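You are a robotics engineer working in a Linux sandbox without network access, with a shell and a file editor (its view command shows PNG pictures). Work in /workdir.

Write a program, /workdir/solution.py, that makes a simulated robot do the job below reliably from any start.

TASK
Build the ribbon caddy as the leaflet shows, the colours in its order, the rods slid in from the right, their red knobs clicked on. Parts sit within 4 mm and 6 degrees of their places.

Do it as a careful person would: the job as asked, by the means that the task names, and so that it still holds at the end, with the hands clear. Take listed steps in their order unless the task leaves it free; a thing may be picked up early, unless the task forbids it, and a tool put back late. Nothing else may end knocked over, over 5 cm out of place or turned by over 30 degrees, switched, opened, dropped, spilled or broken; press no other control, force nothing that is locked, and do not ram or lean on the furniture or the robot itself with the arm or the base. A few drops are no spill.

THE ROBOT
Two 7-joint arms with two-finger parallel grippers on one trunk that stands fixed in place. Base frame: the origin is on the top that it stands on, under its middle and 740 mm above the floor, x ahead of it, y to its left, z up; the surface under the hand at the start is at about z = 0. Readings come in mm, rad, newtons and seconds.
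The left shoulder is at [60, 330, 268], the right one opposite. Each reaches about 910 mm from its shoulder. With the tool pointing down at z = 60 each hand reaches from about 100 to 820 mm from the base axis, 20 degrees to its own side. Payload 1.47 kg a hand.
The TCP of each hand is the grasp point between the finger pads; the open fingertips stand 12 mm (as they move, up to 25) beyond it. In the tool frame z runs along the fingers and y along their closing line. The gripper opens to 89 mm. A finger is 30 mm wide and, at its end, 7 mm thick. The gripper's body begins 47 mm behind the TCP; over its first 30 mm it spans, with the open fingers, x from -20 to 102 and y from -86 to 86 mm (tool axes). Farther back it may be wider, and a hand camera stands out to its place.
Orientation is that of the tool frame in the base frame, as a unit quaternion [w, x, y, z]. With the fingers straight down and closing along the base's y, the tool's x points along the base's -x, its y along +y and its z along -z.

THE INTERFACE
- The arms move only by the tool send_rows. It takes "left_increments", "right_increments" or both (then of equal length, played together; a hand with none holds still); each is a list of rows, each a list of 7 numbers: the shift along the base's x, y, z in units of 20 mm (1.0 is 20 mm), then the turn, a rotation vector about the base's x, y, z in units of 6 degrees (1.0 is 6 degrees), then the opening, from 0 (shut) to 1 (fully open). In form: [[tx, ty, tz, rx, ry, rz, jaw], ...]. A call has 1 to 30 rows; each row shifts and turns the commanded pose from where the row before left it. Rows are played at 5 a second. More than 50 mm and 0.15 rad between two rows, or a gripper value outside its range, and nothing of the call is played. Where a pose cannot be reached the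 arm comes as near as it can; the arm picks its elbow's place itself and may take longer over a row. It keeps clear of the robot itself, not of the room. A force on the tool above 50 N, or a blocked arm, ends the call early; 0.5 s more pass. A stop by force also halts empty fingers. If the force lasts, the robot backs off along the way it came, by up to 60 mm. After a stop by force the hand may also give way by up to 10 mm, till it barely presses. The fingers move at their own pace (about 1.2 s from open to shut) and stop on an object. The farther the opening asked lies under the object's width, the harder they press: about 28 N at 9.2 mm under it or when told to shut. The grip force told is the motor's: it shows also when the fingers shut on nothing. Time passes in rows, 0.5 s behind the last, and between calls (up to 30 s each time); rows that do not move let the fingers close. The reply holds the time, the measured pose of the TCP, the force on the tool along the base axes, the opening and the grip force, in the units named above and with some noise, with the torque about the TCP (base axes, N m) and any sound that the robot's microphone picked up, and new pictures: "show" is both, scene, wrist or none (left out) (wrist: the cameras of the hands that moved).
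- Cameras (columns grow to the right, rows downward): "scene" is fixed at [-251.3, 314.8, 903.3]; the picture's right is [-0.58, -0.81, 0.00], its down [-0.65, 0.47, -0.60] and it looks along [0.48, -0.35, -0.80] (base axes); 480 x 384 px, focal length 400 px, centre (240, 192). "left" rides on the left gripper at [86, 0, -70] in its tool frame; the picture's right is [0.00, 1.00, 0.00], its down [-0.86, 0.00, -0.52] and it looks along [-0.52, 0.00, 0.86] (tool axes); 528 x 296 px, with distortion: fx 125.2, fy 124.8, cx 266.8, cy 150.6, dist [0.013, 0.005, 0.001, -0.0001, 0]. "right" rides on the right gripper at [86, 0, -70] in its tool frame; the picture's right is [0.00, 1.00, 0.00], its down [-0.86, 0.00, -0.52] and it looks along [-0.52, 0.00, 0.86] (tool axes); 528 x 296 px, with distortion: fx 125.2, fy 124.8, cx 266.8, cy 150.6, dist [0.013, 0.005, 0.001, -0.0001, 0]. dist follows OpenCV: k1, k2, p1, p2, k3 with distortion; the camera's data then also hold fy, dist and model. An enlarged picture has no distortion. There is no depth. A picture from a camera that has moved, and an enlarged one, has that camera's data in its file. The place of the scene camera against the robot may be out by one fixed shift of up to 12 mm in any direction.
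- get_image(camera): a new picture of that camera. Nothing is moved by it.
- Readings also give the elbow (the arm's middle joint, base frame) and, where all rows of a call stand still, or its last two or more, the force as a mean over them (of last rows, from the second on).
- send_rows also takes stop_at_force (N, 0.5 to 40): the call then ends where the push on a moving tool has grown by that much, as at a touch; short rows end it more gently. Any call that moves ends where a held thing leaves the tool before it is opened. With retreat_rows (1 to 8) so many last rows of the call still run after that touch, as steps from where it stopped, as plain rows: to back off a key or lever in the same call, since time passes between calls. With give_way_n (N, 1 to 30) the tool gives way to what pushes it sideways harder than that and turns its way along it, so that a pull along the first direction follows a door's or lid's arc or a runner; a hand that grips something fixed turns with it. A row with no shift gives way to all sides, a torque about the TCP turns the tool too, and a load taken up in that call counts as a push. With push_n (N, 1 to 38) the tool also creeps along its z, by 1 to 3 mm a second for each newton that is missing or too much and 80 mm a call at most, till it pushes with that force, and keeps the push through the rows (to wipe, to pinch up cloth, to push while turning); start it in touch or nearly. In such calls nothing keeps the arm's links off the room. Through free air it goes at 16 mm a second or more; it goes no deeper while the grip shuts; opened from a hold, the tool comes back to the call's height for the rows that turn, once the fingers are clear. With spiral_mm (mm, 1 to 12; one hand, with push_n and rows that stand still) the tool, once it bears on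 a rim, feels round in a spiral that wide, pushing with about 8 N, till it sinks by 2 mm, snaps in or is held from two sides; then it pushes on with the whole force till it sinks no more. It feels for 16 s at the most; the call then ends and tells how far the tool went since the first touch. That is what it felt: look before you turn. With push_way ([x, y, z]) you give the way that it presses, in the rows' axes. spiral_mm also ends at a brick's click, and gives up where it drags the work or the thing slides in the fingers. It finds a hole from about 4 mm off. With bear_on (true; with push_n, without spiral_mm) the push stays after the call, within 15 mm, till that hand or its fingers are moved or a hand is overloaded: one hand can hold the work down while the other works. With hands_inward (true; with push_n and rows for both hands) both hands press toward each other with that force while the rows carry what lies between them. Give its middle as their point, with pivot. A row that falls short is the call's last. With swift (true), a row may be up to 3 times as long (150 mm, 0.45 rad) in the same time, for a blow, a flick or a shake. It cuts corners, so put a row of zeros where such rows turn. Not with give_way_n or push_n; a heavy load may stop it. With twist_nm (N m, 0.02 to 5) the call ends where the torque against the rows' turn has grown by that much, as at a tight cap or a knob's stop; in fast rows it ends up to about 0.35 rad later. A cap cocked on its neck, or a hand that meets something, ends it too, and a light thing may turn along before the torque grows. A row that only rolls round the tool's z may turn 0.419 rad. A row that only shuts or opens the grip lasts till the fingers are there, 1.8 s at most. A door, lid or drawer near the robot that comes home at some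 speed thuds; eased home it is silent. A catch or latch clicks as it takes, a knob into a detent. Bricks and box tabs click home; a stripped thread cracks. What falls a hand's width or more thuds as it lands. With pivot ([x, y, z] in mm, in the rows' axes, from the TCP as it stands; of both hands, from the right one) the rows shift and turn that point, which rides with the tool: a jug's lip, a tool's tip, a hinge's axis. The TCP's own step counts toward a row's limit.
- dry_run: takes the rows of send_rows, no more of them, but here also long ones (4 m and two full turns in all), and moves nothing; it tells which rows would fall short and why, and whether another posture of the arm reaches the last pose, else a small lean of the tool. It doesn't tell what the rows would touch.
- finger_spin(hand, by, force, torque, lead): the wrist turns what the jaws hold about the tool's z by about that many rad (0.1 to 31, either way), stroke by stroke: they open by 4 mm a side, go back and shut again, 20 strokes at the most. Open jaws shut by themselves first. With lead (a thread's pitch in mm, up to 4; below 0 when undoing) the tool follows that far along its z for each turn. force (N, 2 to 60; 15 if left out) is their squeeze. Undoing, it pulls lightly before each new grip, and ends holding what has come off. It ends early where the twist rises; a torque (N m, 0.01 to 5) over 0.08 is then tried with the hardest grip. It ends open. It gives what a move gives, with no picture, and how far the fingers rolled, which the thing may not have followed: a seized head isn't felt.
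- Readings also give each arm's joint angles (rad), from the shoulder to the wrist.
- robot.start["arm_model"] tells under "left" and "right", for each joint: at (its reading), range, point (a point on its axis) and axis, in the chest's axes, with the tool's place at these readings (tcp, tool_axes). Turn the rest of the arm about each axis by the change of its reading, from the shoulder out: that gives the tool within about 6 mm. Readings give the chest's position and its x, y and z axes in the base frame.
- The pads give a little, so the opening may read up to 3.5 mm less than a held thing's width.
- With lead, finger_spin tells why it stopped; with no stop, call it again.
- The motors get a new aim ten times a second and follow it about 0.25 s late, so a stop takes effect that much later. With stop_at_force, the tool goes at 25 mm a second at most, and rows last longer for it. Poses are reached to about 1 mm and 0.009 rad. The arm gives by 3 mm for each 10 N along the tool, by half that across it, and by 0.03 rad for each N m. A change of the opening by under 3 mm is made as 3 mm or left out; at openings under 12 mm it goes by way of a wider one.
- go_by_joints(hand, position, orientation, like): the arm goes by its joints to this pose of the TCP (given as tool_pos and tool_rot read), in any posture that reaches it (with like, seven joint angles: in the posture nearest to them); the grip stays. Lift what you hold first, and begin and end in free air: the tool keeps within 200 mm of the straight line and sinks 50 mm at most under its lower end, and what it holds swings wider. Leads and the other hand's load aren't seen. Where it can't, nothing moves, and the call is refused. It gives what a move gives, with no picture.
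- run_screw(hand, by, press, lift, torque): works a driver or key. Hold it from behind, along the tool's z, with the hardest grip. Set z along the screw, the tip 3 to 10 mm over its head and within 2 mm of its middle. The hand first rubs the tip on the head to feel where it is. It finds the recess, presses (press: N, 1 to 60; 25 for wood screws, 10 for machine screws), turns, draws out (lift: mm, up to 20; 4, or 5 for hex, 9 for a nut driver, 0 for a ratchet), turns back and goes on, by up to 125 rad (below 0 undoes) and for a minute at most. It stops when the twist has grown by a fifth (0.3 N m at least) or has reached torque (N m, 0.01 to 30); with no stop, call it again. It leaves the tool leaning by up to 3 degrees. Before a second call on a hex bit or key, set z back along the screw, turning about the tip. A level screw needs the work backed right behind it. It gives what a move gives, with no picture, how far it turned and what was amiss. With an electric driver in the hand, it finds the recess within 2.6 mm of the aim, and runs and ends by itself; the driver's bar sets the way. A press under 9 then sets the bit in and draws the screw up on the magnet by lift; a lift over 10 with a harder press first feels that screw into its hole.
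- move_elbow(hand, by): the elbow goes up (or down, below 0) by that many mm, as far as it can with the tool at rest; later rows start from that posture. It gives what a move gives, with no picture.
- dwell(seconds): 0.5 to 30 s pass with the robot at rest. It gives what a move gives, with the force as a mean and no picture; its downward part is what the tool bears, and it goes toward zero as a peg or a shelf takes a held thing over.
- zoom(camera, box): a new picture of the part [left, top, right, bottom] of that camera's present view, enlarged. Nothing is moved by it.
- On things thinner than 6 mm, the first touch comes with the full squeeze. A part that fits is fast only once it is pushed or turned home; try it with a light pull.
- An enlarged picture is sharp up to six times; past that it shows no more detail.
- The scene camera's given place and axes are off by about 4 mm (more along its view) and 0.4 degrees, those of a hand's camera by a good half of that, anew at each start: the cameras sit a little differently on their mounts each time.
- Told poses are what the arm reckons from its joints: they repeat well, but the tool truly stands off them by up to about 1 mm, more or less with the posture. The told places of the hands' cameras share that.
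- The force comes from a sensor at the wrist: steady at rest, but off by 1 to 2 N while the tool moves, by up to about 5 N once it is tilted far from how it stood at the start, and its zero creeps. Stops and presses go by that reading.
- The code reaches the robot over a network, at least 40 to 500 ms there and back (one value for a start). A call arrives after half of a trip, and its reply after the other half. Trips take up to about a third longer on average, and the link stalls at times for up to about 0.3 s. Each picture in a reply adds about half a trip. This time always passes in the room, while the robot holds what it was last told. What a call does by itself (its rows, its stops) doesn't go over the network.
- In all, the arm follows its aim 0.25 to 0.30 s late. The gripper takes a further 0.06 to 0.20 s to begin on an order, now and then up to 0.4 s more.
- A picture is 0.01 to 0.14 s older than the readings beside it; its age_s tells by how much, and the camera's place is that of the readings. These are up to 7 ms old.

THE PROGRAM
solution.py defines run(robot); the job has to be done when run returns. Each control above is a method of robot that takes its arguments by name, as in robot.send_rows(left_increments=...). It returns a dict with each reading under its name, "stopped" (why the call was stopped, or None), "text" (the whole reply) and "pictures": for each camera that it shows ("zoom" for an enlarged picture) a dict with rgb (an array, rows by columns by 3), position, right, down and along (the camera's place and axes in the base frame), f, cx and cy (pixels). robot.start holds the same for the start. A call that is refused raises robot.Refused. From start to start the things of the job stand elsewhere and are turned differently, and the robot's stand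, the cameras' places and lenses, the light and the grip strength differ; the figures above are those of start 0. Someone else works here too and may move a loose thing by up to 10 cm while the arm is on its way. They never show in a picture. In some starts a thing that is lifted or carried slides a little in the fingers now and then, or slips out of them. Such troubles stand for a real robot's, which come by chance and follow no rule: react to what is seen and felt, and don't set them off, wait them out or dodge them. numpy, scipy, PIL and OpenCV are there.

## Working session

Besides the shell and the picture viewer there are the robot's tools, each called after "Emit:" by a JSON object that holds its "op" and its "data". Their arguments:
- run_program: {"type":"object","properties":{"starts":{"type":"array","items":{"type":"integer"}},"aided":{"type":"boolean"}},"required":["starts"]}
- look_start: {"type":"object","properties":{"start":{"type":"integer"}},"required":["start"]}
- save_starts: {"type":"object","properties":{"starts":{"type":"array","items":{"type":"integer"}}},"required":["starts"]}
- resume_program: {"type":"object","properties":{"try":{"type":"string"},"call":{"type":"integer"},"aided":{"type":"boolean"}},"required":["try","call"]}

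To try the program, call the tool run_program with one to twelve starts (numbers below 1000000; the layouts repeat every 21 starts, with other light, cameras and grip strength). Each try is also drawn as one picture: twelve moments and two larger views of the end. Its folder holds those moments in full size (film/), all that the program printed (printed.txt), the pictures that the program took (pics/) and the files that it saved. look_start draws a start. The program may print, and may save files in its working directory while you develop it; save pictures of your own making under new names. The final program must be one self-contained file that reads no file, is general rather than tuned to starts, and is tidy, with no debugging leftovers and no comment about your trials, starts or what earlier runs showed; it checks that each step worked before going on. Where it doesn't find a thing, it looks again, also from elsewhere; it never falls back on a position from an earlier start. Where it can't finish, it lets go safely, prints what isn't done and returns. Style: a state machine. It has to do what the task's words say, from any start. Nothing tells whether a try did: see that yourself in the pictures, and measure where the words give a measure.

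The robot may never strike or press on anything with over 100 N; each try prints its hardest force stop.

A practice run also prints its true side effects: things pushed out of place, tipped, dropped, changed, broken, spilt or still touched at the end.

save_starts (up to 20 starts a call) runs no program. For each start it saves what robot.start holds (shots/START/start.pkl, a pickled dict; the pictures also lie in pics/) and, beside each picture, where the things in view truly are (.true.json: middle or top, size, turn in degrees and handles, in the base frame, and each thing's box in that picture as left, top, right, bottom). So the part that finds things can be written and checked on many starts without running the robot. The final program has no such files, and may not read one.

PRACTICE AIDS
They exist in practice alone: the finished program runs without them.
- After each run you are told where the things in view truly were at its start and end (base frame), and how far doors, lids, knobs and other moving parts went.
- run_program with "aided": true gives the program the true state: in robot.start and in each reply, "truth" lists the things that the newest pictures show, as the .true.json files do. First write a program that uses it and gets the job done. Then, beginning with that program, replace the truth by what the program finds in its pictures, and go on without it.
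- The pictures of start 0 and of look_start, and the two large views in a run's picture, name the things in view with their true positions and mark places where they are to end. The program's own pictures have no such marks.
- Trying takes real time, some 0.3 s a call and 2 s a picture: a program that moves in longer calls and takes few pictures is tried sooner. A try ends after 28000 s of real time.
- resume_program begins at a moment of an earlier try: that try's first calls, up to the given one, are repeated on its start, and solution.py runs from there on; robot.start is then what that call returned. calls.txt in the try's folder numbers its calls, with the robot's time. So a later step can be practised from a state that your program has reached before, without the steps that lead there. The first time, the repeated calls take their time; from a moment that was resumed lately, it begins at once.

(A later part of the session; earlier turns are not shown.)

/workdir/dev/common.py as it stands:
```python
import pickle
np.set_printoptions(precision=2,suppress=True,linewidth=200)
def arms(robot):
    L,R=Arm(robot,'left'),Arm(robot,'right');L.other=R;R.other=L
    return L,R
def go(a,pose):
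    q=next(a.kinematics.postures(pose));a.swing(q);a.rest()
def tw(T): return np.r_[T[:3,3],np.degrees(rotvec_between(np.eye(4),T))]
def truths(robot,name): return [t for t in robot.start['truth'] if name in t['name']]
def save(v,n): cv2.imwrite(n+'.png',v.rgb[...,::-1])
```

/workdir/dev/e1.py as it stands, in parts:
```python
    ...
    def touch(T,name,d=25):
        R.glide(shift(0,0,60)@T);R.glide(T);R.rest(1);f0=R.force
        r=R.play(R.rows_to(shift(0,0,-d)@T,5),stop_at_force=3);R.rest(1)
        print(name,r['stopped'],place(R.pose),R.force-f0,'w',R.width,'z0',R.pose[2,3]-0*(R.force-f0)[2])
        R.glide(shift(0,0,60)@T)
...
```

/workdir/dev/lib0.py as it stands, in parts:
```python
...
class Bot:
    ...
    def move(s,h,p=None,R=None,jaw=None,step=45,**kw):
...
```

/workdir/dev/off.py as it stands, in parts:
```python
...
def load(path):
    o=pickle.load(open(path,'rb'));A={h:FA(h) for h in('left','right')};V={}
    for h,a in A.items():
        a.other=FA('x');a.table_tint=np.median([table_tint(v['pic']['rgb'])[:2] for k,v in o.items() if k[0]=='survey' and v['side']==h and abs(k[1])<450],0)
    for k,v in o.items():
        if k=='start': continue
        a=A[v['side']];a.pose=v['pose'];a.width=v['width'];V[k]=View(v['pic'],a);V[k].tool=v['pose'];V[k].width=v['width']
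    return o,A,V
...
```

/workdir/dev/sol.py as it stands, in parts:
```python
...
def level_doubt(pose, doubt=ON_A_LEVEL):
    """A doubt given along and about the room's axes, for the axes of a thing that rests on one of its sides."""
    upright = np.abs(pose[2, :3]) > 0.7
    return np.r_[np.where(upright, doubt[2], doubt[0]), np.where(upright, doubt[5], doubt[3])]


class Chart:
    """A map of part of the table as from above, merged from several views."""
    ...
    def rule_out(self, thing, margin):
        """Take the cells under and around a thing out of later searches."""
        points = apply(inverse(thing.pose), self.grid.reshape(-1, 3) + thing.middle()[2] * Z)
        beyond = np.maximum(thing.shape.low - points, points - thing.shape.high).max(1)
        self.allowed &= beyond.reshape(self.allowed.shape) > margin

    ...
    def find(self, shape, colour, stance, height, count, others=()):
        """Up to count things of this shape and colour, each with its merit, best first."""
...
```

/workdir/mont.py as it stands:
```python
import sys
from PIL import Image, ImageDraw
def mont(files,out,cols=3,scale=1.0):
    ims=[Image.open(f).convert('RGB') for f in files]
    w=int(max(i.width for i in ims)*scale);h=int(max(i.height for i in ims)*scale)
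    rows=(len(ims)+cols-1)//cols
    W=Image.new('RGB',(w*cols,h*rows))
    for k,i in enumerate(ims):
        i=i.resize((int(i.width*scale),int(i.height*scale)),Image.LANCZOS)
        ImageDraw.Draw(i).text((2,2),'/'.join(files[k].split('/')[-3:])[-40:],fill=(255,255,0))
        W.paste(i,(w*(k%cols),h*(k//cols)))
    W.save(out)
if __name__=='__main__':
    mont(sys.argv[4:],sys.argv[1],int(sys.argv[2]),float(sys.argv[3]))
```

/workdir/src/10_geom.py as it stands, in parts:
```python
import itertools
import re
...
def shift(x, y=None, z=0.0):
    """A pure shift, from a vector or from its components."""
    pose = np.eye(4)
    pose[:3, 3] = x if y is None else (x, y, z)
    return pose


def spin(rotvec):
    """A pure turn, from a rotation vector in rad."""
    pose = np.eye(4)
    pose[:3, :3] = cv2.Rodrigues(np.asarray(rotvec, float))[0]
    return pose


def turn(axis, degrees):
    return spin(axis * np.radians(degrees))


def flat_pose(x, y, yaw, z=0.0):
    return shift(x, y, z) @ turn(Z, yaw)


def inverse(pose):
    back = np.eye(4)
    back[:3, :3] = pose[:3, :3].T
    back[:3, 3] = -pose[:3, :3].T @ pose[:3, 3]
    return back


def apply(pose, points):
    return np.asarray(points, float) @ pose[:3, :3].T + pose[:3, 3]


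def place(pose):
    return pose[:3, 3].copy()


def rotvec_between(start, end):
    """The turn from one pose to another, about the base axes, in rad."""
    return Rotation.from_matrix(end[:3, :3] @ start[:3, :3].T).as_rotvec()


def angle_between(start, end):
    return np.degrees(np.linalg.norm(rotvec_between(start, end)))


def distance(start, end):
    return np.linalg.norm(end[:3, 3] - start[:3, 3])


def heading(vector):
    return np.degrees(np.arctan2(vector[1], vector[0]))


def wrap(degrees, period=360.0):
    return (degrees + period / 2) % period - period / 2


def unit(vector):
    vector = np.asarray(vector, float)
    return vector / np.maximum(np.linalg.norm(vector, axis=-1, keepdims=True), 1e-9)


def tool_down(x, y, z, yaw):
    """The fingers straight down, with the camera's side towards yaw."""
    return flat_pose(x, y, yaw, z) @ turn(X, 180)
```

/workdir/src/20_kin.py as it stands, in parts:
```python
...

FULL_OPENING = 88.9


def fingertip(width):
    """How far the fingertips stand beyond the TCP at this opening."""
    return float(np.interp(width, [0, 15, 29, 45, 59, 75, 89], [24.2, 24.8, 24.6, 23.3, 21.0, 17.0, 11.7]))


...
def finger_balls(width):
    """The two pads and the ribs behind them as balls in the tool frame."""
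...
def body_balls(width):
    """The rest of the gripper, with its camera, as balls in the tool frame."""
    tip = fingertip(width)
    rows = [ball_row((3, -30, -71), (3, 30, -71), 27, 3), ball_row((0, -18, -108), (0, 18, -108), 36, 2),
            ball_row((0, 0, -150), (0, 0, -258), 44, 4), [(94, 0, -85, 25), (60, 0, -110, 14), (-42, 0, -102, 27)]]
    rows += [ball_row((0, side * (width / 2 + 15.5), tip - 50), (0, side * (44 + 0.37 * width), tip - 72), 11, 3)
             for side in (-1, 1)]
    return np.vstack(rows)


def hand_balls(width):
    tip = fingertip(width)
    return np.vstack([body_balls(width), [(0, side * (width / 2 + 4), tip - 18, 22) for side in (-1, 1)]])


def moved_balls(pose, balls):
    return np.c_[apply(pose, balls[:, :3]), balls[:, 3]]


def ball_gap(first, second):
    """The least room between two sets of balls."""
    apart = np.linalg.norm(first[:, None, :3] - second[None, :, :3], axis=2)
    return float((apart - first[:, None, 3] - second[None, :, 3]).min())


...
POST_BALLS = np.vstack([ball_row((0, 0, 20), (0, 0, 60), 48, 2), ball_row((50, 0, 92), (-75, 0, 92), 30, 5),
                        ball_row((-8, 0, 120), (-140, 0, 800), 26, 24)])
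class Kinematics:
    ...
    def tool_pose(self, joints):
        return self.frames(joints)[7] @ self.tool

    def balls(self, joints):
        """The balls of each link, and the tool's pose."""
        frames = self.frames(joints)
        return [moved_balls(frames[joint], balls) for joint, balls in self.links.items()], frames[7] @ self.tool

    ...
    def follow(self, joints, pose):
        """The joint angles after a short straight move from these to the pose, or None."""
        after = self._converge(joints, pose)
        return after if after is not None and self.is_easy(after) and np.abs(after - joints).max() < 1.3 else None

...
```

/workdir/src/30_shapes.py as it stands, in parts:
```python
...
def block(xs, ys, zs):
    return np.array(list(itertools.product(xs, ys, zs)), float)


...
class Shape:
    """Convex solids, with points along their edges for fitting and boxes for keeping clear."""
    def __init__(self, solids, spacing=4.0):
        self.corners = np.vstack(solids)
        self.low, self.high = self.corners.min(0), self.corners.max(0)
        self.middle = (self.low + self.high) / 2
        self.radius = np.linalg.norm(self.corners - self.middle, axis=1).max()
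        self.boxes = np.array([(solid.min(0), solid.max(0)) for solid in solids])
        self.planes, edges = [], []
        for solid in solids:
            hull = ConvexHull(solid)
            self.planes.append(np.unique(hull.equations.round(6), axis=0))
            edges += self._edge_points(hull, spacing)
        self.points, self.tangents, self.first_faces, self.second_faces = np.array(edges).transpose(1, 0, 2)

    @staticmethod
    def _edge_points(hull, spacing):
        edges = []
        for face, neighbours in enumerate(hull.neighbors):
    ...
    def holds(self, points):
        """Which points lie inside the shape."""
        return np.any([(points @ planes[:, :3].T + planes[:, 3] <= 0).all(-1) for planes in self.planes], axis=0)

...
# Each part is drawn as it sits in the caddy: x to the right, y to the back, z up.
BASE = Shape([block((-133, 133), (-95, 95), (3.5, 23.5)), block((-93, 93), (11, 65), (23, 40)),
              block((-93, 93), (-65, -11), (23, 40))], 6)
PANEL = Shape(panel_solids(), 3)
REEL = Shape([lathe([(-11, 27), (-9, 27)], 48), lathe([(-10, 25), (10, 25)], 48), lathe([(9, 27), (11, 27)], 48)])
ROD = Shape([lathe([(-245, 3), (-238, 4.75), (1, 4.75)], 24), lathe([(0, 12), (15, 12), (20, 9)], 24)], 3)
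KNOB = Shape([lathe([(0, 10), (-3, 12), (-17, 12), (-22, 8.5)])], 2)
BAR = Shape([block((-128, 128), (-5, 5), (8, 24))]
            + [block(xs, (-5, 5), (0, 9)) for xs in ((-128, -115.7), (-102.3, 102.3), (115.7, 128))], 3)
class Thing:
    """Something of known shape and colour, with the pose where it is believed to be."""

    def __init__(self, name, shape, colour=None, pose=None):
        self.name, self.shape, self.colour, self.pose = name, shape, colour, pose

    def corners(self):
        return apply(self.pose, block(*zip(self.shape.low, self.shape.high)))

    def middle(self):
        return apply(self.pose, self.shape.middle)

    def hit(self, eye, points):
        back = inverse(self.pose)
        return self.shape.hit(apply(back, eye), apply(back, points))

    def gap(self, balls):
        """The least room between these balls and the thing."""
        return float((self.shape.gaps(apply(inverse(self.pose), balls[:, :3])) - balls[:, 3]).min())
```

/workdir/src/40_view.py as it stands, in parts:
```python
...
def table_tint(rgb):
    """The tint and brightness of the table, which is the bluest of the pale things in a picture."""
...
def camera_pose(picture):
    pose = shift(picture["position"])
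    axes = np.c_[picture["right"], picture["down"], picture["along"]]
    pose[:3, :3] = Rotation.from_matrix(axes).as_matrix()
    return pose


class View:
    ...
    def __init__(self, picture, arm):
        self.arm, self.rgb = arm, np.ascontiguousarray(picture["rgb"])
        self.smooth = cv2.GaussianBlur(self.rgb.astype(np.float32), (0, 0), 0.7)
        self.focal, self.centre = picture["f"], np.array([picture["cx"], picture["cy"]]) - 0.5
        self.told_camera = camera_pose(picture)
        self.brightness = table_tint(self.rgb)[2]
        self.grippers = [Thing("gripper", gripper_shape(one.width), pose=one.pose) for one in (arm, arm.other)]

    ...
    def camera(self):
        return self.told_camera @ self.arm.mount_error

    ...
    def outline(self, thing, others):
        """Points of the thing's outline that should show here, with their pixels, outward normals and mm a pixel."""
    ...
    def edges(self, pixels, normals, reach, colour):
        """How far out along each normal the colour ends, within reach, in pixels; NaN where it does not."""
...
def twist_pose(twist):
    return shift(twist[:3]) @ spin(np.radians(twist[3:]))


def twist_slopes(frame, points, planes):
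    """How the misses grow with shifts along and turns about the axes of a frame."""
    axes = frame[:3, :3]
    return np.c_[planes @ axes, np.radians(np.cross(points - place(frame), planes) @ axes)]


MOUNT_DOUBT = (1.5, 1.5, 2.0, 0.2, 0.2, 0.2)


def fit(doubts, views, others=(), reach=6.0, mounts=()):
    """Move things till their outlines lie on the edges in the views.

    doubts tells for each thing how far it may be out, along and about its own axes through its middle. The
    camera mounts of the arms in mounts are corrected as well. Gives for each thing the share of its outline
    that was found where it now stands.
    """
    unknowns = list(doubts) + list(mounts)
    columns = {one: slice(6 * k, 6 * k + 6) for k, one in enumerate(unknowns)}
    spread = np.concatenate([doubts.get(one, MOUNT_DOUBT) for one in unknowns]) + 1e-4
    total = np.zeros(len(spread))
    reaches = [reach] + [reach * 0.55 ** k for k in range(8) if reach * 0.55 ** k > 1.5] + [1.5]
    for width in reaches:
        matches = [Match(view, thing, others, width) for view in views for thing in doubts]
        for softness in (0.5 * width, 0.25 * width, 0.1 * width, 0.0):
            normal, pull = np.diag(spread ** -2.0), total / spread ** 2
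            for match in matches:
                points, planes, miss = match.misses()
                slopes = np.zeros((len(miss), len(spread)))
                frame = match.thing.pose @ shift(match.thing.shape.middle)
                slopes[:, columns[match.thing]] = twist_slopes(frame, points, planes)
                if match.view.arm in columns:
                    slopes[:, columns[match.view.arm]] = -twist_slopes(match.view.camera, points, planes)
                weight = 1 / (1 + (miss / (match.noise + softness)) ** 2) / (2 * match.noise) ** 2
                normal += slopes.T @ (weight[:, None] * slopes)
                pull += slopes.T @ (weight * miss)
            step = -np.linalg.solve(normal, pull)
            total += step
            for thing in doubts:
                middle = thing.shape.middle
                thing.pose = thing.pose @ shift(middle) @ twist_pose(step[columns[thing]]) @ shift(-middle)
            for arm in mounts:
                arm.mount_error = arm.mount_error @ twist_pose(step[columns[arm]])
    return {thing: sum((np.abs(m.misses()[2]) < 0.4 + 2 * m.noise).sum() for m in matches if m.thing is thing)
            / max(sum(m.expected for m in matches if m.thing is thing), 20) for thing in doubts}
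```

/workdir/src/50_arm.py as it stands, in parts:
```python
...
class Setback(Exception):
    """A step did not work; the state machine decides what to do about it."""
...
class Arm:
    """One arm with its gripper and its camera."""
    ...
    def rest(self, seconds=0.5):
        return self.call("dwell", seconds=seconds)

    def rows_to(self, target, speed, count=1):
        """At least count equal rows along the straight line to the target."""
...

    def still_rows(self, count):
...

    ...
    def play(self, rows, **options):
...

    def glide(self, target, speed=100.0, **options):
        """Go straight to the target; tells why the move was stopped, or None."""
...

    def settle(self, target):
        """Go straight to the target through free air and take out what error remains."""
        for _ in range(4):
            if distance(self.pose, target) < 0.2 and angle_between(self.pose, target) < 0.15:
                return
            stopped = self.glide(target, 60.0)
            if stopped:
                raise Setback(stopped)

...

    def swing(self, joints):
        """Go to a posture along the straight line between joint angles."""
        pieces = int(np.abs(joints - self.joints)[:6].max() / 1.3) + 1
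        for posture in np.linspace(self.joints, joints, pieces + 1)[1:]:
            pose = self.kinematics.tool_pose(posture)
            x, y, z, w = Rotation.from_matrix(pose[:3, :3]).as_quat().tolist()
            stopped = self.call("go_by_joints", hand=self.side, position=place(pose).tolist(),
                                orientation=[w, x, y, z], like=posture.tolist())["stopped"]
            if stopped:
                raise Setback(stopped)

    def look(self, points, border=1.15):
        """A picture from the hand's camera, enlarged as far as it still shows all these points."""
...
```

```bash
cd /workdir
python3 - <<'E'
s=open('src/30_shapes.py').read()
a=s.index('BASE = Shape');b=s.index('PANEL = Shape')
s=s[:a]+'''BASE = Shape([block((-133, 133), (-95, 95), (4, 24))]
             + [block((-93, 93), (row - half, row + half), (23, top))
                for row in (-38, 38) for half, top in ((27, 34), (21, 40))], 6)
'''+s[b:]
open('src/30_shapes.py','w').write(s)
s=open('src/40_view.py').read()
s=s.replace('''        self.told_camera = camera_pose(picture)
''','''        self.told_camera = camera_pose(picture)
        self.error = np.eye(4)
''').replace('return self.told_camera @ self.arm.mount_error','return self.told_camera @ self.arm.mount_error @ self.error')
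s=s.replace('''MOUNT_DOUBT = (1.5, 1.5, 2.0, 0.2, 0.2, 0.2)
''','''MOUNT_DOUBT = (1.5, 1.5, 2.0, 0.2, 0.2, 0.2)
POSTURE_DOUBT = (1.0, 1.0, 1.0, 0.1, 0.1, 0.1)
''').replace('reach=6.0, mounts=()):','reach=6.0, mounts=(), adrift=()):').replace('''    camera mounts of the arms in mounts are corrected as well. Gives for each thing the share of its outline
    that was found where it now stands.''','''    camera mounts of the arms in mounts and the places of the views in adrift are corrected as well. Gives for
    each thing the share of its outline that was found where it now stands.''')
s=s.replace('unknowns = list(doubts) + list(mounts)','unknowns = [*doubts, *mounts, *adrift]').replace('np.concatenate([doubts.get(one, MOUNT_DOUBT) for one in unknowns]) + 1e-4','np.concatenate([*doubts.values()] + [MOUNT_DOUBT] * len(mounts) + [POSTURE_DOUBT] * len(adrift)) + 1e-4')
s=s.replace('''                if match.view.arm in columns:
                    slopes[:, columns[match.view.arm]] = -twist_slopes(match.view.camera, points, planes)
''','''                for one in (match.view, match.view.arm):
                    if one in columns:
                        slopes[:, columns[one]] = -twist_slopes(match.view.camera, points, planes)
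''').replace('''                arm.mount_error = arm.mount_error @ twist_pose(step[columns[arm]])
''','''                arm.mount_error = arm.mount_error @ twist_pose(step[columns[arm]])
            for view in adrift:
                view.error = view.error @ twist_pose(step[columns[view]])
''')
open('src/40_view.py','w').write(s)
s=open('src/50_arm.py').read()
a=s.index('    def settle');b=s.index('    def swing')
s=s[:a]+'''    def move(self, target, speed=100.0):
        """Go straight to the target through free air."""
        stopped = self.glide(target, speed)
        if stopped or distance(self.pose, target) > 3 or angle_between(self.pose, target) > 2:
            raise Setback(f"the {self.side} hand did not get there: {stopped or 'out of reach'}")

    def settle(self, target):
        """Go straight to the target through free air and take out what error remains."""
        self.move(target, 60.0)
        for _ in range(3):
            if distance(self.pose, target) < 0.3 and angle_between(self.pose, target) < 0.15:
                return
            self.glide(between(self.pose, target, 0.7))

    def feel(self, target, force, speed=15.0):
        """Go towards the target till the tool meets this force; tells by how far it stopped short."""
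        way = unit(place(target) - place(self.pose))
        self.glide(target, speed, stop_at_force=force)
        return float((place(target) - place(self.pose)) @ way)

    def can_glide(self, target):
        rows = {self.side + "_increments": self.rows_to(target, 100.0)}
        return "fall short" not in self.robot.dry_run(**rows)["text"]

    def set_opening(self, width):
        self.opening = width
        self.play(self.still_rows(4))

'''+s[b:]
open('src/50_arm.py','w').write(s)
s=open('src/10_geom.py').read()
s=s.replace('''def heading(''','''def between(start, end, share):
    """The pose at this share of the straight way from one pose to another."""
    pose = spin(share * rotvec_between(start, end)) @ start
    pose[:3, 3] = place(start) + share * (place(end) - place(start))
    return pose


def heading(''').replace('''    return flat_pose(x, y, yaw, z) @ turn(X, 180)
''','''    return flat_pose(x, y, yaw, z) @ turn(X, 180)


def slant(tool):
    """How far the fingers point from straight down."""
    return np.degrees(np.arccos(np.clip(-tool[2, 2], -1, 1)))
''')
open('src/10_geom.py','w').write(s)
E
cat > src/55_room.py <<'E'
# ---------------------------------------------------------------------------
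# Keeping clear: which postures are free, and the ways between them
# ---------------------------------------------------------------------------

class Room:
    """The two arms and what stands on the table."""

    SWIVELS = (0.0, 0.5, -0.5)
    TRAVEL_GAP = 14.0

    def __init__(self, robot):
        self.left, self.right = self.arms = Arm(robot, "left"), Arm(robot, "right")
        self.left.other, self.right.other = self.right, self.left
        self.things = []

    def known(self):
        return [thing for thing in self.things if thing.pose is not None]

    def gap(self, balls, spare=()):
        """The least room between the balls and the table or what stands on it, other than the spared things."""
        least = (balls[:, 2] - balls[:, 3]).min()
        for thing in self.known():
            if thing not in (*spare, self.left.load, self.right.load):
                if (np.linalg.norm(balls[:, :3] - thing.middle(), axis=1) - balls[:, 3]).min() < (
                        least + thing.shape.radius):
                    least = min(least, thing.gap(balls))
        return least

    def hand_fits(self, pose, width, spare=()):
        """Whether the hand has room to work at this pose."""
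        return (self.gap(moved_balls(pose, body_balls(width)), spare) > 5
                and self.gap(moved_balls(pose, finger_balls(width)), spare) > 0.5)

    @staticmethod
    def arm_balls(arm, joints):
        """The balls of the links, and those of the hand with what it holds."""
        links, tool = arm.kinematics.balls(joints)
        hand = hand_balls(arm.width)
        if arm.load:
            hand = np.vstack([hand, moved_balls(arm.load.in_hand, arm.load.shape.balls)])
        return links, moved_balls(tool, hand)

    def arm_fits(self, arm, joints):
        """Whether the arm is clear of itself and the post, and its links of the things on the table."""
        links, hand = self.arm_balls(arm, joints)
        forearm = np.vstack(links[4:])
        camera = moved_balls(arm.kinematics.tool_pose(joints), CAMERA_BALL)
        fixed = np.vstack([POST_BALLS, arm.other.kinematics.links[0]])
        return (ball_gap(hand, np.vstack(links[:4])) > 15 and ball_gap(np.vstack(links[5:]), np.vstack(links[:2])) > 15
                and ball_gap(camera, forearm) > 15 and ball_gap(np.vstack([*links[2:], hand]), fixed) > 20
                and self.gap(forearm) > 25)

    def arms_apart(self, arm, joints):
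        """Whether the arm would be clear of the other one as that stands now."""
        (links, hand), (other_links, other_hand) = (self.arm_balls(one, angles) for one, angles in (
            (arm, joints), (arm.other, arm.other.joints)))
        return ball_gap(np.vstack([*links, hand]), np.vstack([*other_links[1:], other_hand])) > 25

    def is_free(self, arm, joints):
        """Whether the arm may pass through this posture at speed."""
        return (self.gap(self.arm_balls(arm, joints)[1]) > self.TRAVEL_GAP and self.arm_fits(arm, joints)
                and self.arms_apart(arm, joints))

    def reach(self, arm, poses):
        """Postures in which the arm can pass straight through these poses, or None."""
        kinematics = arm.kinematics
        for swivel in self.SWIVELS:
            for joints in kinematics.postures(poses[-1], swivel):
                postures = []
                for pose in poses[::-1]:
                    joints = kinematics.follow(joints, pose)
                    if joints is None or not self.arm_fits(arm, joints):
                        break
                    postures.insert(0, joints)
                else:
                    return postures
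        return None

    def route(self, arm, goal):
        """Postures that lead to the goal along free straight lines between joint angles, or None."""
        kinematics, start = arm.kinematics, arm.joints
        stops = [start, goal]
        for joints in (start, goal):
            stops.append(kinematics.follow(joints, shift(0, 0, 110) @ kinematics.tool_pose(joints)))
        stops += [np.r_[joints[0], -0.45, 0, 2.1, 0, 1.5, joints[6]] for joints in (start, goal)]

        @functools.cache
        def is_open(first, second):
            if stops[first] is None or stops[second] is None:
                return False
            count = int((np.abs(stops[second] - stops[first]) * (14, 14, 14, 14, 9, 9, 5)).max()) + 2
            return all(self.is_free(arm, joints) for joints in np.linspace(stops[second], stops[first], count)[:-1])

        for way in ((), (2,), (3,), (2, 3), (4,), (5,), (4, 5), (2, 5), (4, 3), (2, 4, 5), (4, 5, 3), (2, 4, 5, 3)):
            if all(is_open(*leg) for leg in itertools.pairwise((0, *way, 1))):
                return [stops[stop] for stop in (*way, 1)]
        return None

    def travel(self, arm, goal, then=()):
        """Go to a posture; the other arm first leaves if it is in the way of that or of the postures to come."""
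        route = self.route(arm, goal) if all(self.arms_apart(arm, joints) for joints in (goal, *then)) else None
        if route is None and not arm.other.load:
            self.park(arm.other)
            route = self.route(arm, goal)
        self.drive(arm, route)

    def park(self, arm):
        """Put the arm high up at its own side."""
        side = np.sign(arm.kinematics.shoulder[1])
        x, y, _ = arm.kinematics.shoulder + (150, side * 280, 0)
        self.drive(arm, self.route(arm, next(arm.kinematics.postures(tool_down(x, y, 360, side * 90)))))

    @staticmethod
    def drive(arm, route):
        if route is None:
            raise Setback(f"there is no free way for the {arm.side} arm")
        for joints in route:
            if np.abs(joints - arm.joints).max() > 0.02:
                arm.swing(joints)


E
python3 - <<'E'
s=open('/workdir/src/20_kin.py').read()
s=s.replace('[(94, 0, -85, 25), (60, 0, -110, 14), (-42, 0, -102, 27)]]','CAMERA_BALL, [(60, 0, -110, 14), (-42, 0, -102, 27)]]').replace('FULL_OPENING = 88.9\n','FULL_OPENING = 88.9\nCAMERA_BALL = np.array([(94.0, 0, -85, 25)])\n')
open('/workdir/src/20_kin.py','w').write(s)
s=open('/workdir/src/10_geom.py').read()
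s=s.replace('import itertools','import functools\nimport itertools')
open('/workdir/src/10_geom.py','w').write(s)
s=open('/workdir/src/30_shapes.py').read()
s=s.replace('''.transpose(1, 0, 2)

''','''.transpose(1, 0, 2)
        spread = self.points[np.unique((self.points / 12).round(), axis=0, return_index=True)[1]]
        self.balls = np.c_[spread, np.full(len(spread), 3.0)]

''',1)
open('/workdir/src/30_shapes.py','w').write(s)
E
cat > src/60_parts.py <<'E'
# ---------------------------------------------------------------------------
# The parts, how they are gripped and where the leaflet puts them
# ---------------------------------------------------------------------------

class Grip:
    """A way to hold a part: the tool's pose in the part's frame, and the openings that go with it."""

    def __init__(self, point, yaw, lean, depth, width, room, penalty=0.0):
        """The fingertips go depth beyond the point; before and after, the fingers stand room wider than the part."""
        self.pose = tool_down(*point, yaw) @ turn(Y, lean) @ shift(0, 0, depth - fingertip(width - 2))
        self.width, self.opening, self.penalty = width, width + room, penalty


def corner_depth(reach, lean):
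    """How deep a leaning finger goes if its lower corner is to get this far down."""
    return (reach - 15 * abs(np.sin(np.radians(lean)))) / np.cos(np.radians(lean))


def end_grip(face, way, lean, flip, below):
    """A grip on a round end that is led along x, either way: the fingers stay behind the face and go below the axis."""
    sine, cosine = np.sin(np.radians(lean)), np.cos(np.radians(lean))
    point = (face - way * (2.5 + 15 * cosine), 0, 15 * sine - below)
    return Grip(point, 180 * flip, lean * way * (-1 if flip else 1), 0, 24, 14)


class Kind:
    """What the parts of one sort have in common."""

    def __init__(self, name, shape, grips, turns, way=-Z, run=0.0, is_round=False):
        """turns leave the part looking the same; it goes into its seat along way, over the length of run."""
        self.name, self.shape, self.grips, self.turns = name, shape, grips, turns
        self.way, self.run, self.is_round = way, run, is_round


LEANS = (0, 15, -15, 30, -30, 45, -45)
HALF_TURNS = [np.eye(4), turn(Z, 180)]
ROLLS = [turn(X, angle) for angle in range(0, 360, 15)]

BASES = Kind("base", BASE, [Grip((0, row, 34), yaw, 0, 8.5, 54, 8) for row in (-38, 38) for yaw in (0, 180)],
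             [np.eye(4)], run=12)
PANELS = Kind("end panel", PANEL, [Grip((0, 0, 52), 90, lean, corner_depth(18, lean), 12, 16) for lean in LEANS],
              HALF_TURNS, run=22)
REELS = Kind("reel", REEL, [Grip((0, 0, 0), 0, lean, corner_depth(14, lean), 54, 10) for lean in LEANS]
             + [Grip((0, 0, 0), 90, 0, 0, 22, 7, 25)],
             [half @ roll for half in HALF_TURNS for roll in ROLLS], run=26, is_round=True)
RODS = Kind("rod", ROD, [end_grip(0, -1, lean, flip, 13) for lean in (0, 15) for flip in (0, 1)],
            ROLLS, way=-X, run=257, is_round=True)
KNOBS = Kind("knob", KNOB, [end_grip(0, 1, lean, flip, 30 * np.sin(np.radians(lean)) + below)
                            for lean, below in ((30, 4), (45, 0), (60, -4)) for flip in (0, 1)],
             ROLLS, way=X, run=27, is_round=True)
BARS = Kind("slotted bar", BAR, [Grip((0, 0, 24), 0, 0, 9, 10, 14)], HALF_TURNS, run=45)


class Part(Thing):
    def __init__(self, kind, colour, pose=None):
        super().__init__(f"{colour} {kind.name}" if kind is REELS else kind.name, kind.shape, colour, pose)
        self.kind, self.in_hand, self.grip = kind, None, None


class Seat:
    """A place in the caddy, in the base's frame, and the part that has been put there."""

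    def __init__(self, name, kind, colour, point):
        self.name, self.kind, self.colour, self.pose, self.part = name, kind, colour, shift(point), None


def leaflet_seats():
    """The seats in the order of the leaflet's steps, seen from the side with the red label."""
    rows = {"back": (38, ("blue", "purple", "pink", "white", "black")),
            "front": (-38, ("red", "orange", "yellow", "green", "teal"))}
    seats = [Seat(f"{side} end panel", PANELS, "cream", (x, 0, 12)) for side, x in (("left", -109), ("right", 109))]
    seats += [Seat(f"{colour} reel", REELS, colour, (38 * k - 76, y, 52))
              for y, colours in rows.values() for k, colour in enumerate(colours)]
    seats += [Seat(f"{row} rod", RODS, "beech", (115, y, 52)) for row, (y, _) in rows.items()]
    seats += [Seat(f"{row} knob", KNOBS, "red", (-115, y, 52)) for row, (y, _) in rows.items()]
    return seats + [Seat(f"{row} bar", BARS, "walnut", (0, 79.5 * np.sign(y), 27)) for row, (y, _) in rows.items()]


E
cat > dev/hand0.py <<'E'
import time
CARRY=108.0
def hover_over(tool, lowest):
    closing = tool[:3, 1]
    way = unit(Z - closing * closing[2] - 0.5 * tool[:3, 2])
    return shift(way * (CARRY - lowest) / way[2]) @ tool
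def lowest(shape,pose): return apply(pose,shape.corners)[:,2].min()
class Plan: pass
def plan(room,part,target,way,arms):
    kind=part.kind;c=[]
    for arm in arms:
        ac=abs(np.linalg.norm((part.middle()-arm.kinematics.shoulder)[:2])-380)/12
        for g in kind.grips:
            A=[(slant(part.pose@t@g.pose),i) for i,t in enumerate(kind.turns)];B=[(slant(target@t@g.pose),i) for i,t in enumerate(kind.turns)]
            c+=[(ac+g.penalty+a+1.5*b,arm,g,i,j) for a,i in A if a<66 for b,j in B if b<66]
    @functools.cache
    def pk(arm,g,i):
        T=part.pose@kind.turns[i]@g.pose;H=hover_over(T,lowest(part.shape,part.pose))
        P=[H,between(H,T,0.5),T]
        return all(room.hand_fits(p,g.opening,[part]) for p in P[::-1]) and room.reach(arm,P)
    @functools.cache
    def pl(arm,g,j):
        T=target@kind.turns[j]@g.pose;E=shift(-way*kind.run)@T;H=shift(0,0,CARRY+(12 if abs(way[2])<.5 else 0)-lowest(part.shape,shift(-way*kind.run)@target))@E
        P=[H]+[between(E,T,s) for s in np.linspace(0,1,2+int(kind.run/70))]
        return all(room.hand_fits(p,g.width+6,[part]) or kind is BARS for p in P[::-1]) and room.reach(arm,P)
    best=None
    for cost,arm,g,i,j in sorted(c,key=lambda e:e[0]):
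        if best and cost>best[0]: break
        if pl(arm,g,j) and pk(arm,g,i):
            a,b=pk(arm,g,i),pl(arm,g,j)
            tot=cost+2*abs(a[0][6]-b[0][6])+sum(10*abs(q[2])+30*max(0,abs(q[6])-2.5)+60*max(0,q[3]-2.9) for q in(a[-1],b[-1]))
            if not best or tot<best[0]: best=(tot,arm,g,i,j)
    if not best: raise Setback('no plan')
    p=Plan();_,p.arm,p.grip,i,j=best;p.t0,p.t1=kind.turns[i],kind.turns[j];p.q0,p.q1=pk(p.arm,p.grip,i),pl(p.arm,p.grip,j)
    print('plan',part.name,p.arm.side,'grip',kind.grips.index(p.grip),i,j,'cost %.0f'%best[0],p.q0[-1],p.q1[-1])
    return p
N=[0]
def dbg(view,things,others,name):
    k=2;im=cv2.resize(view.rgb[...,::-1],None,fx=k,fy=k,interpolation=cv2.INTER_CUBIC)
    for t in things:
        P,px,n,sc=view.outline(t,[o for o in others if o is not t])
        if not len(P): continue
        out=view.edges(px,n,np.maximum(2/sc,2),t.colour)
        for p,o,s in zip(px,out,sc):
            c=(255,0,255) if np.isnan(o) else (0,255,0) if abs(o*s)<0.3+0.5*s else (0,0,255)
            cv2.circle(im,tuple(np.round(((p+.5)*k-.5)*16).astype(int)),16,c,-1,cv2.LINE_AA,4)
    N[0]+=1;cv2.imwrite('d%03d_%s.jpg'%(N[0],name.replace(' ','_')),im)
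def solid(room): return [t for t in room.known() if isinstance(t,Part)]
def pick(room,part,p):
    a=p.arm;part.pose=part.pose@p.t0;g=p.grip
    a.set_opening(g.opening+20);room.travel(a,p.q0[0],p.q0);a.rest()
    for share in(0,0.45):
        T=part.pose@g.pose;H=hover_over(T,lowest(part.shape,part.pose))
        if share: a.settle(between(H,T,share))
        v=a.look(part.corners(),1.3);old=part.pose
        part.pose=part.pose@inverse(p.t0)
        s=fit({part:level_doubt(part.pose)},[v],solid(room),reach=3 if share else 6)[part];part.pose=part.pose@p.t0
        print(' look %.2f'%s,tw(inverse(old)@part.pose));dbg(v,[part],solid(room),'pick_'+part.name)
    T=part.pose@g.pose;a.set_opening(g.opening)
    a.settle(between(hover_over(T,lowest(part.shape,part.pose)),T,0.55))
    print(' down',a.can_glide(T),a.feel(T,8,25),tw(inverse(T)@a.pose))
    a.set_opening(0);print(' grip',a.width,a.force,a.moment)
    part.in_hand=inverse(a.pose)@part.pose;part.grip=g;a.load=part
    a.move(shift(0,0,25)@a.pose,40);a.move(H)
def hand_doubt(part,slide=4):
    along=np.abs(part.in_hand[1,:3])>0.7
    d=np.r_[np.where(along,0.5,slide),np.where(along,slide,0.5)]
    if part.kind.is_round: d[3]=0
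    return d
def observe(room,arm,point,closing,points):
    c=[]
    for az in range(0,360,20):
        off=abs(wrap(az-heading(closing),180))
        for dist,h in((170,130),(230,170),(300,230)):
            cam=point+(dist*np.cos(np.radians(az)),dist*np.sin(np.radians(az)),h)
            for s in(-1,1):
                T=tool_down(*cam,az+s*70)@shift(-place(arm.told_mount))
                c.append((abs(off-20)+dist/5+distance(T,arm.pose)/30,T))
    for cost,T in sorted(c,key=lambda e:e[0]):
        for q in arm.kinematics.postures(T):
            if room.is_free(arm,q):
                r=room.route(arm,q)
                if r: room.drive(arm,r);arm.rest();print(' observer cost %.0f'%cost,place(T));return arm.look(points,1.1)
            break
    raise Setback('no view')
def align(room,base,part,arm,target_rel,use_other=True):
    pts=np.vstack([part.corners(),base.corners()])
    views=[arm.look(pts,1.05),arm.look(part.corners(),1.2)]
    key=apply(part.pose,(-245,0,0)) if part.kind is RODS else part.middle()
    if use_other: views.append(observe(room,arm.other,key,arm.pose[:3,1],pts if part.kind is not RODS else np.vstack([base.corners(),apply(part.pose,(-150,0,0))])))
    ob,op=base.pose,part.pose
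    s=fit({base:(2,2,0.7,0.15,0.15,1),part:hand_doubt(part)},views,solid(room),reach=5,adrift=views[2:])
    part.in_hand=inverse(arm.pose)@part.pose
    print(' align base %.2f'%s[base],tw(inverse(ob)@base.pose),'part %.2f'%s[part],tw(inverse(op)@part.pose),[tw(v.error) for v in views[2:]])
    for v in views: dbg(v,[base,part],solid(room),'align_'+part.name)
def world(robot,room):
    T=robot.start['truth'];P=[]
    cols=iter('red orange yellow green teal blue purple pink white black'.split())
    for t in T:
        n=t['name'];c=t['centre']
        if 'base' in n: P.append(Part(BASES,'oak',flat_pose(*c[:2],t['yaw'])))
        if 'panel' in n: P.append(Part(PANELS,'cream',flat_pose(*c[:2],t['yaw']+90,c[2]-34)))
        if 'slotted' in n: P.append(Part(BARS,'walnut',flat_pose(*c[:2],t['yaw'],c[2]-12)))
        if 'satin' in n: P.append(Part(REELS,next(cols),flat_pose(*c[:2],t['yaw']+90,c[2])))
    room.things+=P
    room.things.append(Thing('leaflet',Shape([block((520+k*35,720),(-230,230),(0,60+k*50)) for k in range(5)],500),pose=shift(0,P[0].pose[1,3],0)))
    return P[0]
def calibrate(room,base):
    V=[]
    for a,sg in((room.right,-1),(room.left,1)):
        az=heading(place(base.pose)-a.kinematics.shoulder);t=[]
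        for rel in(135,45,-45,-135):
            q=room.reach(a,[tool_down(*place(base.pose)[:2],230,az+sg*rel)])
            if not q: continue
            room.travel(a,q[0]);a.rest();V.append(a.look(base.corners(),1.08));t.append(table_tint(V[-1].rgb)[:2])
        a.table_tint=np.median(t,0)
    print('cal',fit({base:(5,5,0,0,0,3)},V,solid(room),reach=8,mounts=room.arms)[base],[tw(a.mount_error) for a in room.arms],[a.table_tint for a in room.arms])
def find_right(room,robot):
    a=room.right;V=[];y0=room.things[0].pose[1,3]
    for y in(y0-520,y0-300):
        q=room.reach(a,[tool_down(310,y+86,360,-90)]);room.travel(a,q[0]);a.rest();V.append(a.look([(310,y-115,0),(310,y+348,0)],1.0))
    ch=Chart(V,(80,y0-600),(520,y0-100))
    for t in solid(room): ch.rule_out(t,5)
    for k,col,st,h in((RODS,'beech',shift(0,0,17),17),(KNOBS,'red',turn(Y,90),13)):
        for m,t in ch.find(k.shape,col,st,h,2,solid(room)): room.things.append(Part(k,col,t.pose));print(k.name,m,t.middle())
def tr(robot,name,p):
    T=[t for t in robot.get_image(camera='scene')['truth'] if name in t['name']]
    if T: t=min(T,key=lambda t:np.linalg.norm(np.array(t['centre'])-p));print(' truth',t['centre'],t['yaw'],t['tilt'],t['foot_top_z'],'believed',p)
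def sounds(r): return {k:v for k,v in r.items() if 'sound' in k or 'hear' in k}
E
cat > dev/e2.py <<'E'
def run(robot):
    room=Room(robot);base=world(robot,room);calibrate(room,base);find_right(room,robot)
    seats=leaflet_seats();used=[]
    for seat in seats[:12]:
        part=[t for t in solid(room) if t.kind is seat.kind and t.colour==seat.colour and t not in used][0];used.append(part)
        way=base.pose[:3,:3]@seat.kind.way;t0=time.process_time()
        p=plan(room,part,base.pose@seat.pose,way,room.arms);a=p.arm;print(' cpu %.1f'%(time.process_time()-t0))
        pick(room,part,p)
        room.travel(a,p.q1[0],p.q1)
        goal=lambda back: shift(-way*back)@base.pose@seat.pose@p.t1@inverse(part.in_hand)
        a.settle(goal(seat.kind.run))
        align(room,base,part,a,seat.pose,seat.kind is not REELS)
        a.settle(goal(seat.kind.run-5))
        print(' short',a.feel(goal(-3),6,10)-3,tw(inverse(goal(0))@a.pose),a.force,a.moment)
        r=a.play(a.rows_to(goal(-10),10),stop_at_force=20);print(' push',tw(inverse(goal(0))@a.pose),a.force,sounds(r))
        a.load=None;a.set_opening(p.grip.width+6);part.pose=base.pose@seat.pose
        a.move(hover_over(a.pose,40));tr(robot,part.kind.name,part.middle())
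    pickle.dump(([(t.kind.name,t.colour,t.pose) for t in solid(room)],[(a.mount_error,a.table_tint) for a in room.arms]),open('state.pkl','wb'))
E
python3 build.py dev/common.py dev/hand0.py dev/e2.py
```

```text
(no output)
```

Emit:
{"op": "run_program", "data": {"starts": [17], "aided": true}}

```text
start 17: the program crashed; ended at 173 s after 115 calls; force stops 0; side effects: none; picture: runs/009_start17/film.png
truly, at the start (base frame, mm): caddy base middle [286.0, -133.0, 20.0], turned -94.0 degrees; end panel middle [294.0, -355.0, 40.0], turned -15.0 degrees; slotted bar middle [418.0, 209.0, 12.0], turned -94.0 degrees; end panel middle [282.0, -402.0, 40.0], turned -15.0 degrees; slotted bar middle [483.0, 172.0, 12.0], turned 95.0 degrees; satin ribbon reel middle [324.0, 214.0, 31.0], turned 160.0 degrees; satin ribbon reel middle [193.0, 209.0, 31.0], turned 178.0 degrees; satin ribbon reel middle [294.0, 131.0, 31.0], turned 160.0 degrees; satin ribbon reel middle [196.0, 297.0, 31.0], turned 178.0 degrees; satin ribbon reel middle [354.0, 297.0, 31.0], turned 160.0 degrees; satin ribbon reel middle [191.0, 165.0, 31.0], turned 178.0 degrees; satin ribbon reel middle [309.0, 173.0, 31.0], turned 160.0 degrees; satin ribbon reel middle [194.0, 253.0, 31.0], turned 178.0 degrees; satin ribbon reel middle [339.0, 255.0, 31.0], turned 160.0 degrees; satin ribbon reel middle [189.0, 121.0, 31.0], turned 178.0 degrees; reel rod middle [426.0, -370.0, 17.0], turned 180.0 degrees
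truly, at the end (base frame, mm): caddy base middle [286.0, -133.0, 20.0], turned -94.0 degrees; end panel middle [294.0, -24.0, 46.0], turned -4.0 degrees; slotted bar middle [418.0, 209.0, 12.0], turned -94.0 degrees; end panel middle [278.0, -242.0, 46.0], turned -5.0 degrees; slotted bar middle [483.0, 172.0, 12.0], turned 95.0 degrees; satin ribbon reel middle [324.0, 214.0, 31.0], turned 160.0 degrees; satin ribbon reel middle [193.0, 209.0, 31.0], turned 178.0 degrees; satin ribbon reel middle [294.0, 131.0, 31.0], turned 160.0 degrees; satin ribbon reel middle [196.0, 297.0, 31.0], turned 178.0 degrees; satin ribbon reel middle [354.0, 297.0, 31.0], turned 160.0 degrees; satin ribbon reel middle [191.0, 165.0, 31.0], turned 178.0 degrees; satin ribbon reel middle [309.0, 173.0, 31.0], turned 160.0 degrees; satin ribbon reel middle [194.0, 253.0, 31.0], turned 178.0 degrees; satin ribbon reel middle [339.0, 255.0, 31.0], turned 160.0 degrees; satin ribbon reel middle [189.0, 121.0, 31.0], turned 178.0 degrees; reel rod middle [426.0, -370.0, 17.0], turned 180.0 degrees
1]
 down True 0.3839723906938432 [ 0.35  0.02 -0.38  0.13  0.1  -0.14]
 grip 12.0 [-0.2 -0.4 -0.1] [ 0.02 -0.07  0.02]
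 observer cost 58 [349.19 128.22 127.12]
 align base 1.00 [ 0.01 -0.16  0.18  0.08  0.   -0.04] part 0.98 [-0.38 -0.02  0.36 -0.02  0.04  0.15] [array([ 0.59,  0.56, -0.35,  0.01,  0.01, -0.01])]
 short 0.3860749069896139 [-0.17  0.01 -0.39  0.26 -0.1   0.11] [-0.4 -0.4  0.9] [ 0.02 -0.05  0.04]
 push [-0.12 -0.7  -0.49 -0.2  -0.09 -0.12] [-0.6 -1.   1.3] {}
 truth [293.0, -24.0, 46.0] -4.0 0 [12.0, 80.0] believed [293.97 -24.12  46.19]
plan end panel right grip 0 1 0 cost 32 [-0.31 -0.53  0.    3.06 -0.    0.61 -0.05] [ 0.39 -0.55  0.    3.05 -0.    0.64  0.47]
 cpu 0.0
 look 1.00 [-0.58 -0.37  0.22 -0.    0.   -0.07]
 look 1.00 [ 0.12  0.31 -0.04 -0.    0.   -0.01]
 down True -0.3863415416604132 [-0.28 -0.06  0.39  0.05  0.34  0.32]
 grip 12.0 [-0.3 -0.6  0.1] [ 0.06 -0.06  0.02]
 observer cost 64 [277.19 -79.49 127.89]
 align base 0.98 [ 0.21 -0.18  0.15 -0.02 -0.02  0.02] part 0.97 [ 0.15 -0.17  0.52  0.26 -0.04 -0.11] [array([ 0.  ,  0.43, -0.6 , -0.01,  0.02, -0.  ])]
 short 0.339856741638084 [ 0.31  0.1  -0.34 -0.17  0.2   0.04] [-0.5 -0.3  1. ] [ 0.02 -0.04  0.02]
 push [ 0.59 -0.12 -0.34 -0.17  0.2  -0.07] [-0.1 -0.7  0.8] {}
 truth [278.0, -242.0, 46.0] -5.0 0 [12.0, 80.0] believed [ 276.84 -241.64   46.36]
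plan blue reel right grip 0 24 24 cost 12 [ 1.31  0.42  0.    2.07  0.    0.64 -0.22] [ 0.79  0.03  0.    2.57 -0.    0.55 -0.7 ]
 cpu 0.1
Traceback (most recent call last):
  File "solution.py", line 1155, in run
    pick(room,part,p)
    ~~~~^^^^^^^^^^^^^
  File "solution.py", line 1067, in pick
    a.set_opening(g.opening+20);room.travel(a,p.q0[0],p.q0);a.rest()
                                ~~~~~~~~~~~^^^^^^^^^^^^^^^^
  File "solution.py", line 906, in travel
    self.park(arm.other)
    ~~~~~~~~~^^^^^^^^^^^
  File "solution.py", line 914, in park
    self.drive(arm, self.route(arm, next(arm.kinematics.postures(tool_down(x, y, 360, side * 90)))))
    ~~~~~~~~~~^^^^^^^^^^^^^^^^^^^^^^^^^^^^^^^^^^^^^^^^^^^^^^^^^^^^^^^^^^^^^^^^^^^^^^^^^^^^^^^^^^^^^^
  File "solution.py", line 919, in drive
    raise Setback(f"there is no free way for the {arm.side} arm")
<run_path>.Setback: there is no free way for the left arm
```

```bash
cd /workdir && cut -c1-260 runs/009_start17/printed.txt
```

```text
cal 1.0 [array([ 1.01,  1.05, -0.3 ,  0.07,  0.  , -0.  ]), array([-0.39,  1.36,  0.52, -0.01, -0.03, -0.02])] [array([-0.07,  0.04], dtype=float32), array([-0.02,  0.03], dtype=float32)]
rod 0.8342988208720559 [ 483.04 -369.36   16.83]
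rod 0.8167896465379364 [ 426.84 -369.35   16.8 ]
knob 0.9041033387184143 [ 376.34 -592.18   10.97]
knob 0.8617734313011169 [ 245.52 -601.72   10.97]
plan end panel right grip 0 1 0 cost 23 [-0.11 -0.52  0.    3.05 -0.    0.61  0.16] [ 0.92  0.01  0.    2.55 -0.    0.58  0.99]
 cpu 0.1
 look 1.00 [-0.03  0.53  0.21 -0.    0.   -0.08]
 look 1.00 [-0.01 -0.05  0.11 -0.    0.   -0.01]
 down True 0.3839723906938432 [ 0.35  0.02 -0.38  0.13  0.1  -0.14]
 grip 12.0 [-0.2 -0.4 -0.1] [ 0.02 -0.07  0.02]
 observer cost 58 [349.19 128.22 127.12]
 align base 1.00 [ 0.01 -0.16  0.18  0.08  0.   -0.04] part 0.98 [-0.38 -0.02  0.36 -0.02  0.04  0.15] [array([ 0.59,  0.56, -0.35,  0.01,  0.01, -0.01])]
 short 0.3860749069896139 [-0.17  0.01 -0.39  0.26 -0.1   0.11] [-0.4 -0.4  0.9] [ 0.02 -0.05  0.04]
 push [-0.12 -0.7  -0.49 -0.2  -0.09 -0.12] [-0.6 -1.   1.3] {}
 truth [293.0, -24.0, 46.0] -4.0 0 [12.0, 80.0] believed [293.97 -24.12  46.19]
plan end panel right grip 0 1 0 cost 32 [-0.31 -0.53  0.    3.06 -0.    0.61 -0.05] [ 0.39 -0.55  0.    3.05 -0.    0.64  0.47]
 cpu 0.0
 look 1.00 [-0.58 -0.37  0.22 -0.    0.   -0.07]
 look 1.00 [ 0.12  0.31 -0.04 -0.    0.   -0.01]
 down True -0.3863415416604132 [-0.28 -0.06  0.39  0.05  0.34  0.32]
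 grip 12.0 [-0.3 -0.6  0.1] [ 0.06 -0.06  0.02]
 observer cost 64 [277.19 -79.49 127.89]
 align base 0.98 [ 0.21 -0.18  0.15 -0.02 -0.02  0.02] part 0.97 [ 0.15 -0.17  0.52  0.26 -0.04 -0.11] [array([ 0.  ,  0.43, -0.6 , -0.01,  0.02, -0.  ])]
 short 0.339856741638084 [ 0.31  0.1  -0.34 -0.17  0.2   0.04] [-0.5 -0.3  1. ] [ 0.02 -0.04  0.02]
 push [ 0.59 -0.12 -0.34 -0.17  0.2  -0.07] [-0.1 -0.7  0.8] {}
 truth [278.0, -242.0, 46.0] -5.0 0 [12.0, 80.0] believed [ 276.84 -241.64   46.36]
plan blue reel right grip 0 24 24 cost 12 [ 1.31  0.42  0.    2.07  0.    0.64 -0.22] [ 0.79  0.03  0.    2.57 -0.    0.55 -0.7 ]
 cpu 0.1
Traceback (most recent call last):
  File "solution.py", line 1155, in run
    pick(room,part,p)
    ~~~~^^^^^^^^^^^^^
  File "solution.py", line 1067, in pick
    a.set_opening(g.opening+20);room.travel(a,p.q0[0],p.q0);a.rest()
                                ~~~~~~~~~~~^^^^^^^^^^^^^^^^
  File "solution.py", line 906, in travel
    self.park(arm.other)
    ~~~~~~~~~^^^^^^^^^^^
  File "solution.py", line 914, in park
    self.drive(arm, self.route(arm, next(arm.kinematics.postures(tool_down(x, y, 360, side * 90)))))
    ~~~~~~~~~~^^^^^^^^^^^^^^^^^^^^^^^^^^^^^^^^^^^^^^^^^^^^^^^^^^^^^^^^^^^^^^^^^^^^^^^^^^^^^^^^^^^^^^
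  File "solution.py", line 919, in drive
    raise Setback(f"there is no free way for the {arm.side} arm")
<run_path>.Setback: there is no free way for the left arm
```

```bash
cd /workdir && python3 mont.py /tmp/a.png 2 0.8 runs/009_start17/d00[2-5]*.jpg runs/009_start17/d009*.jpg runs/009_start17/d010*.jpg
```

```text
(no output)
```

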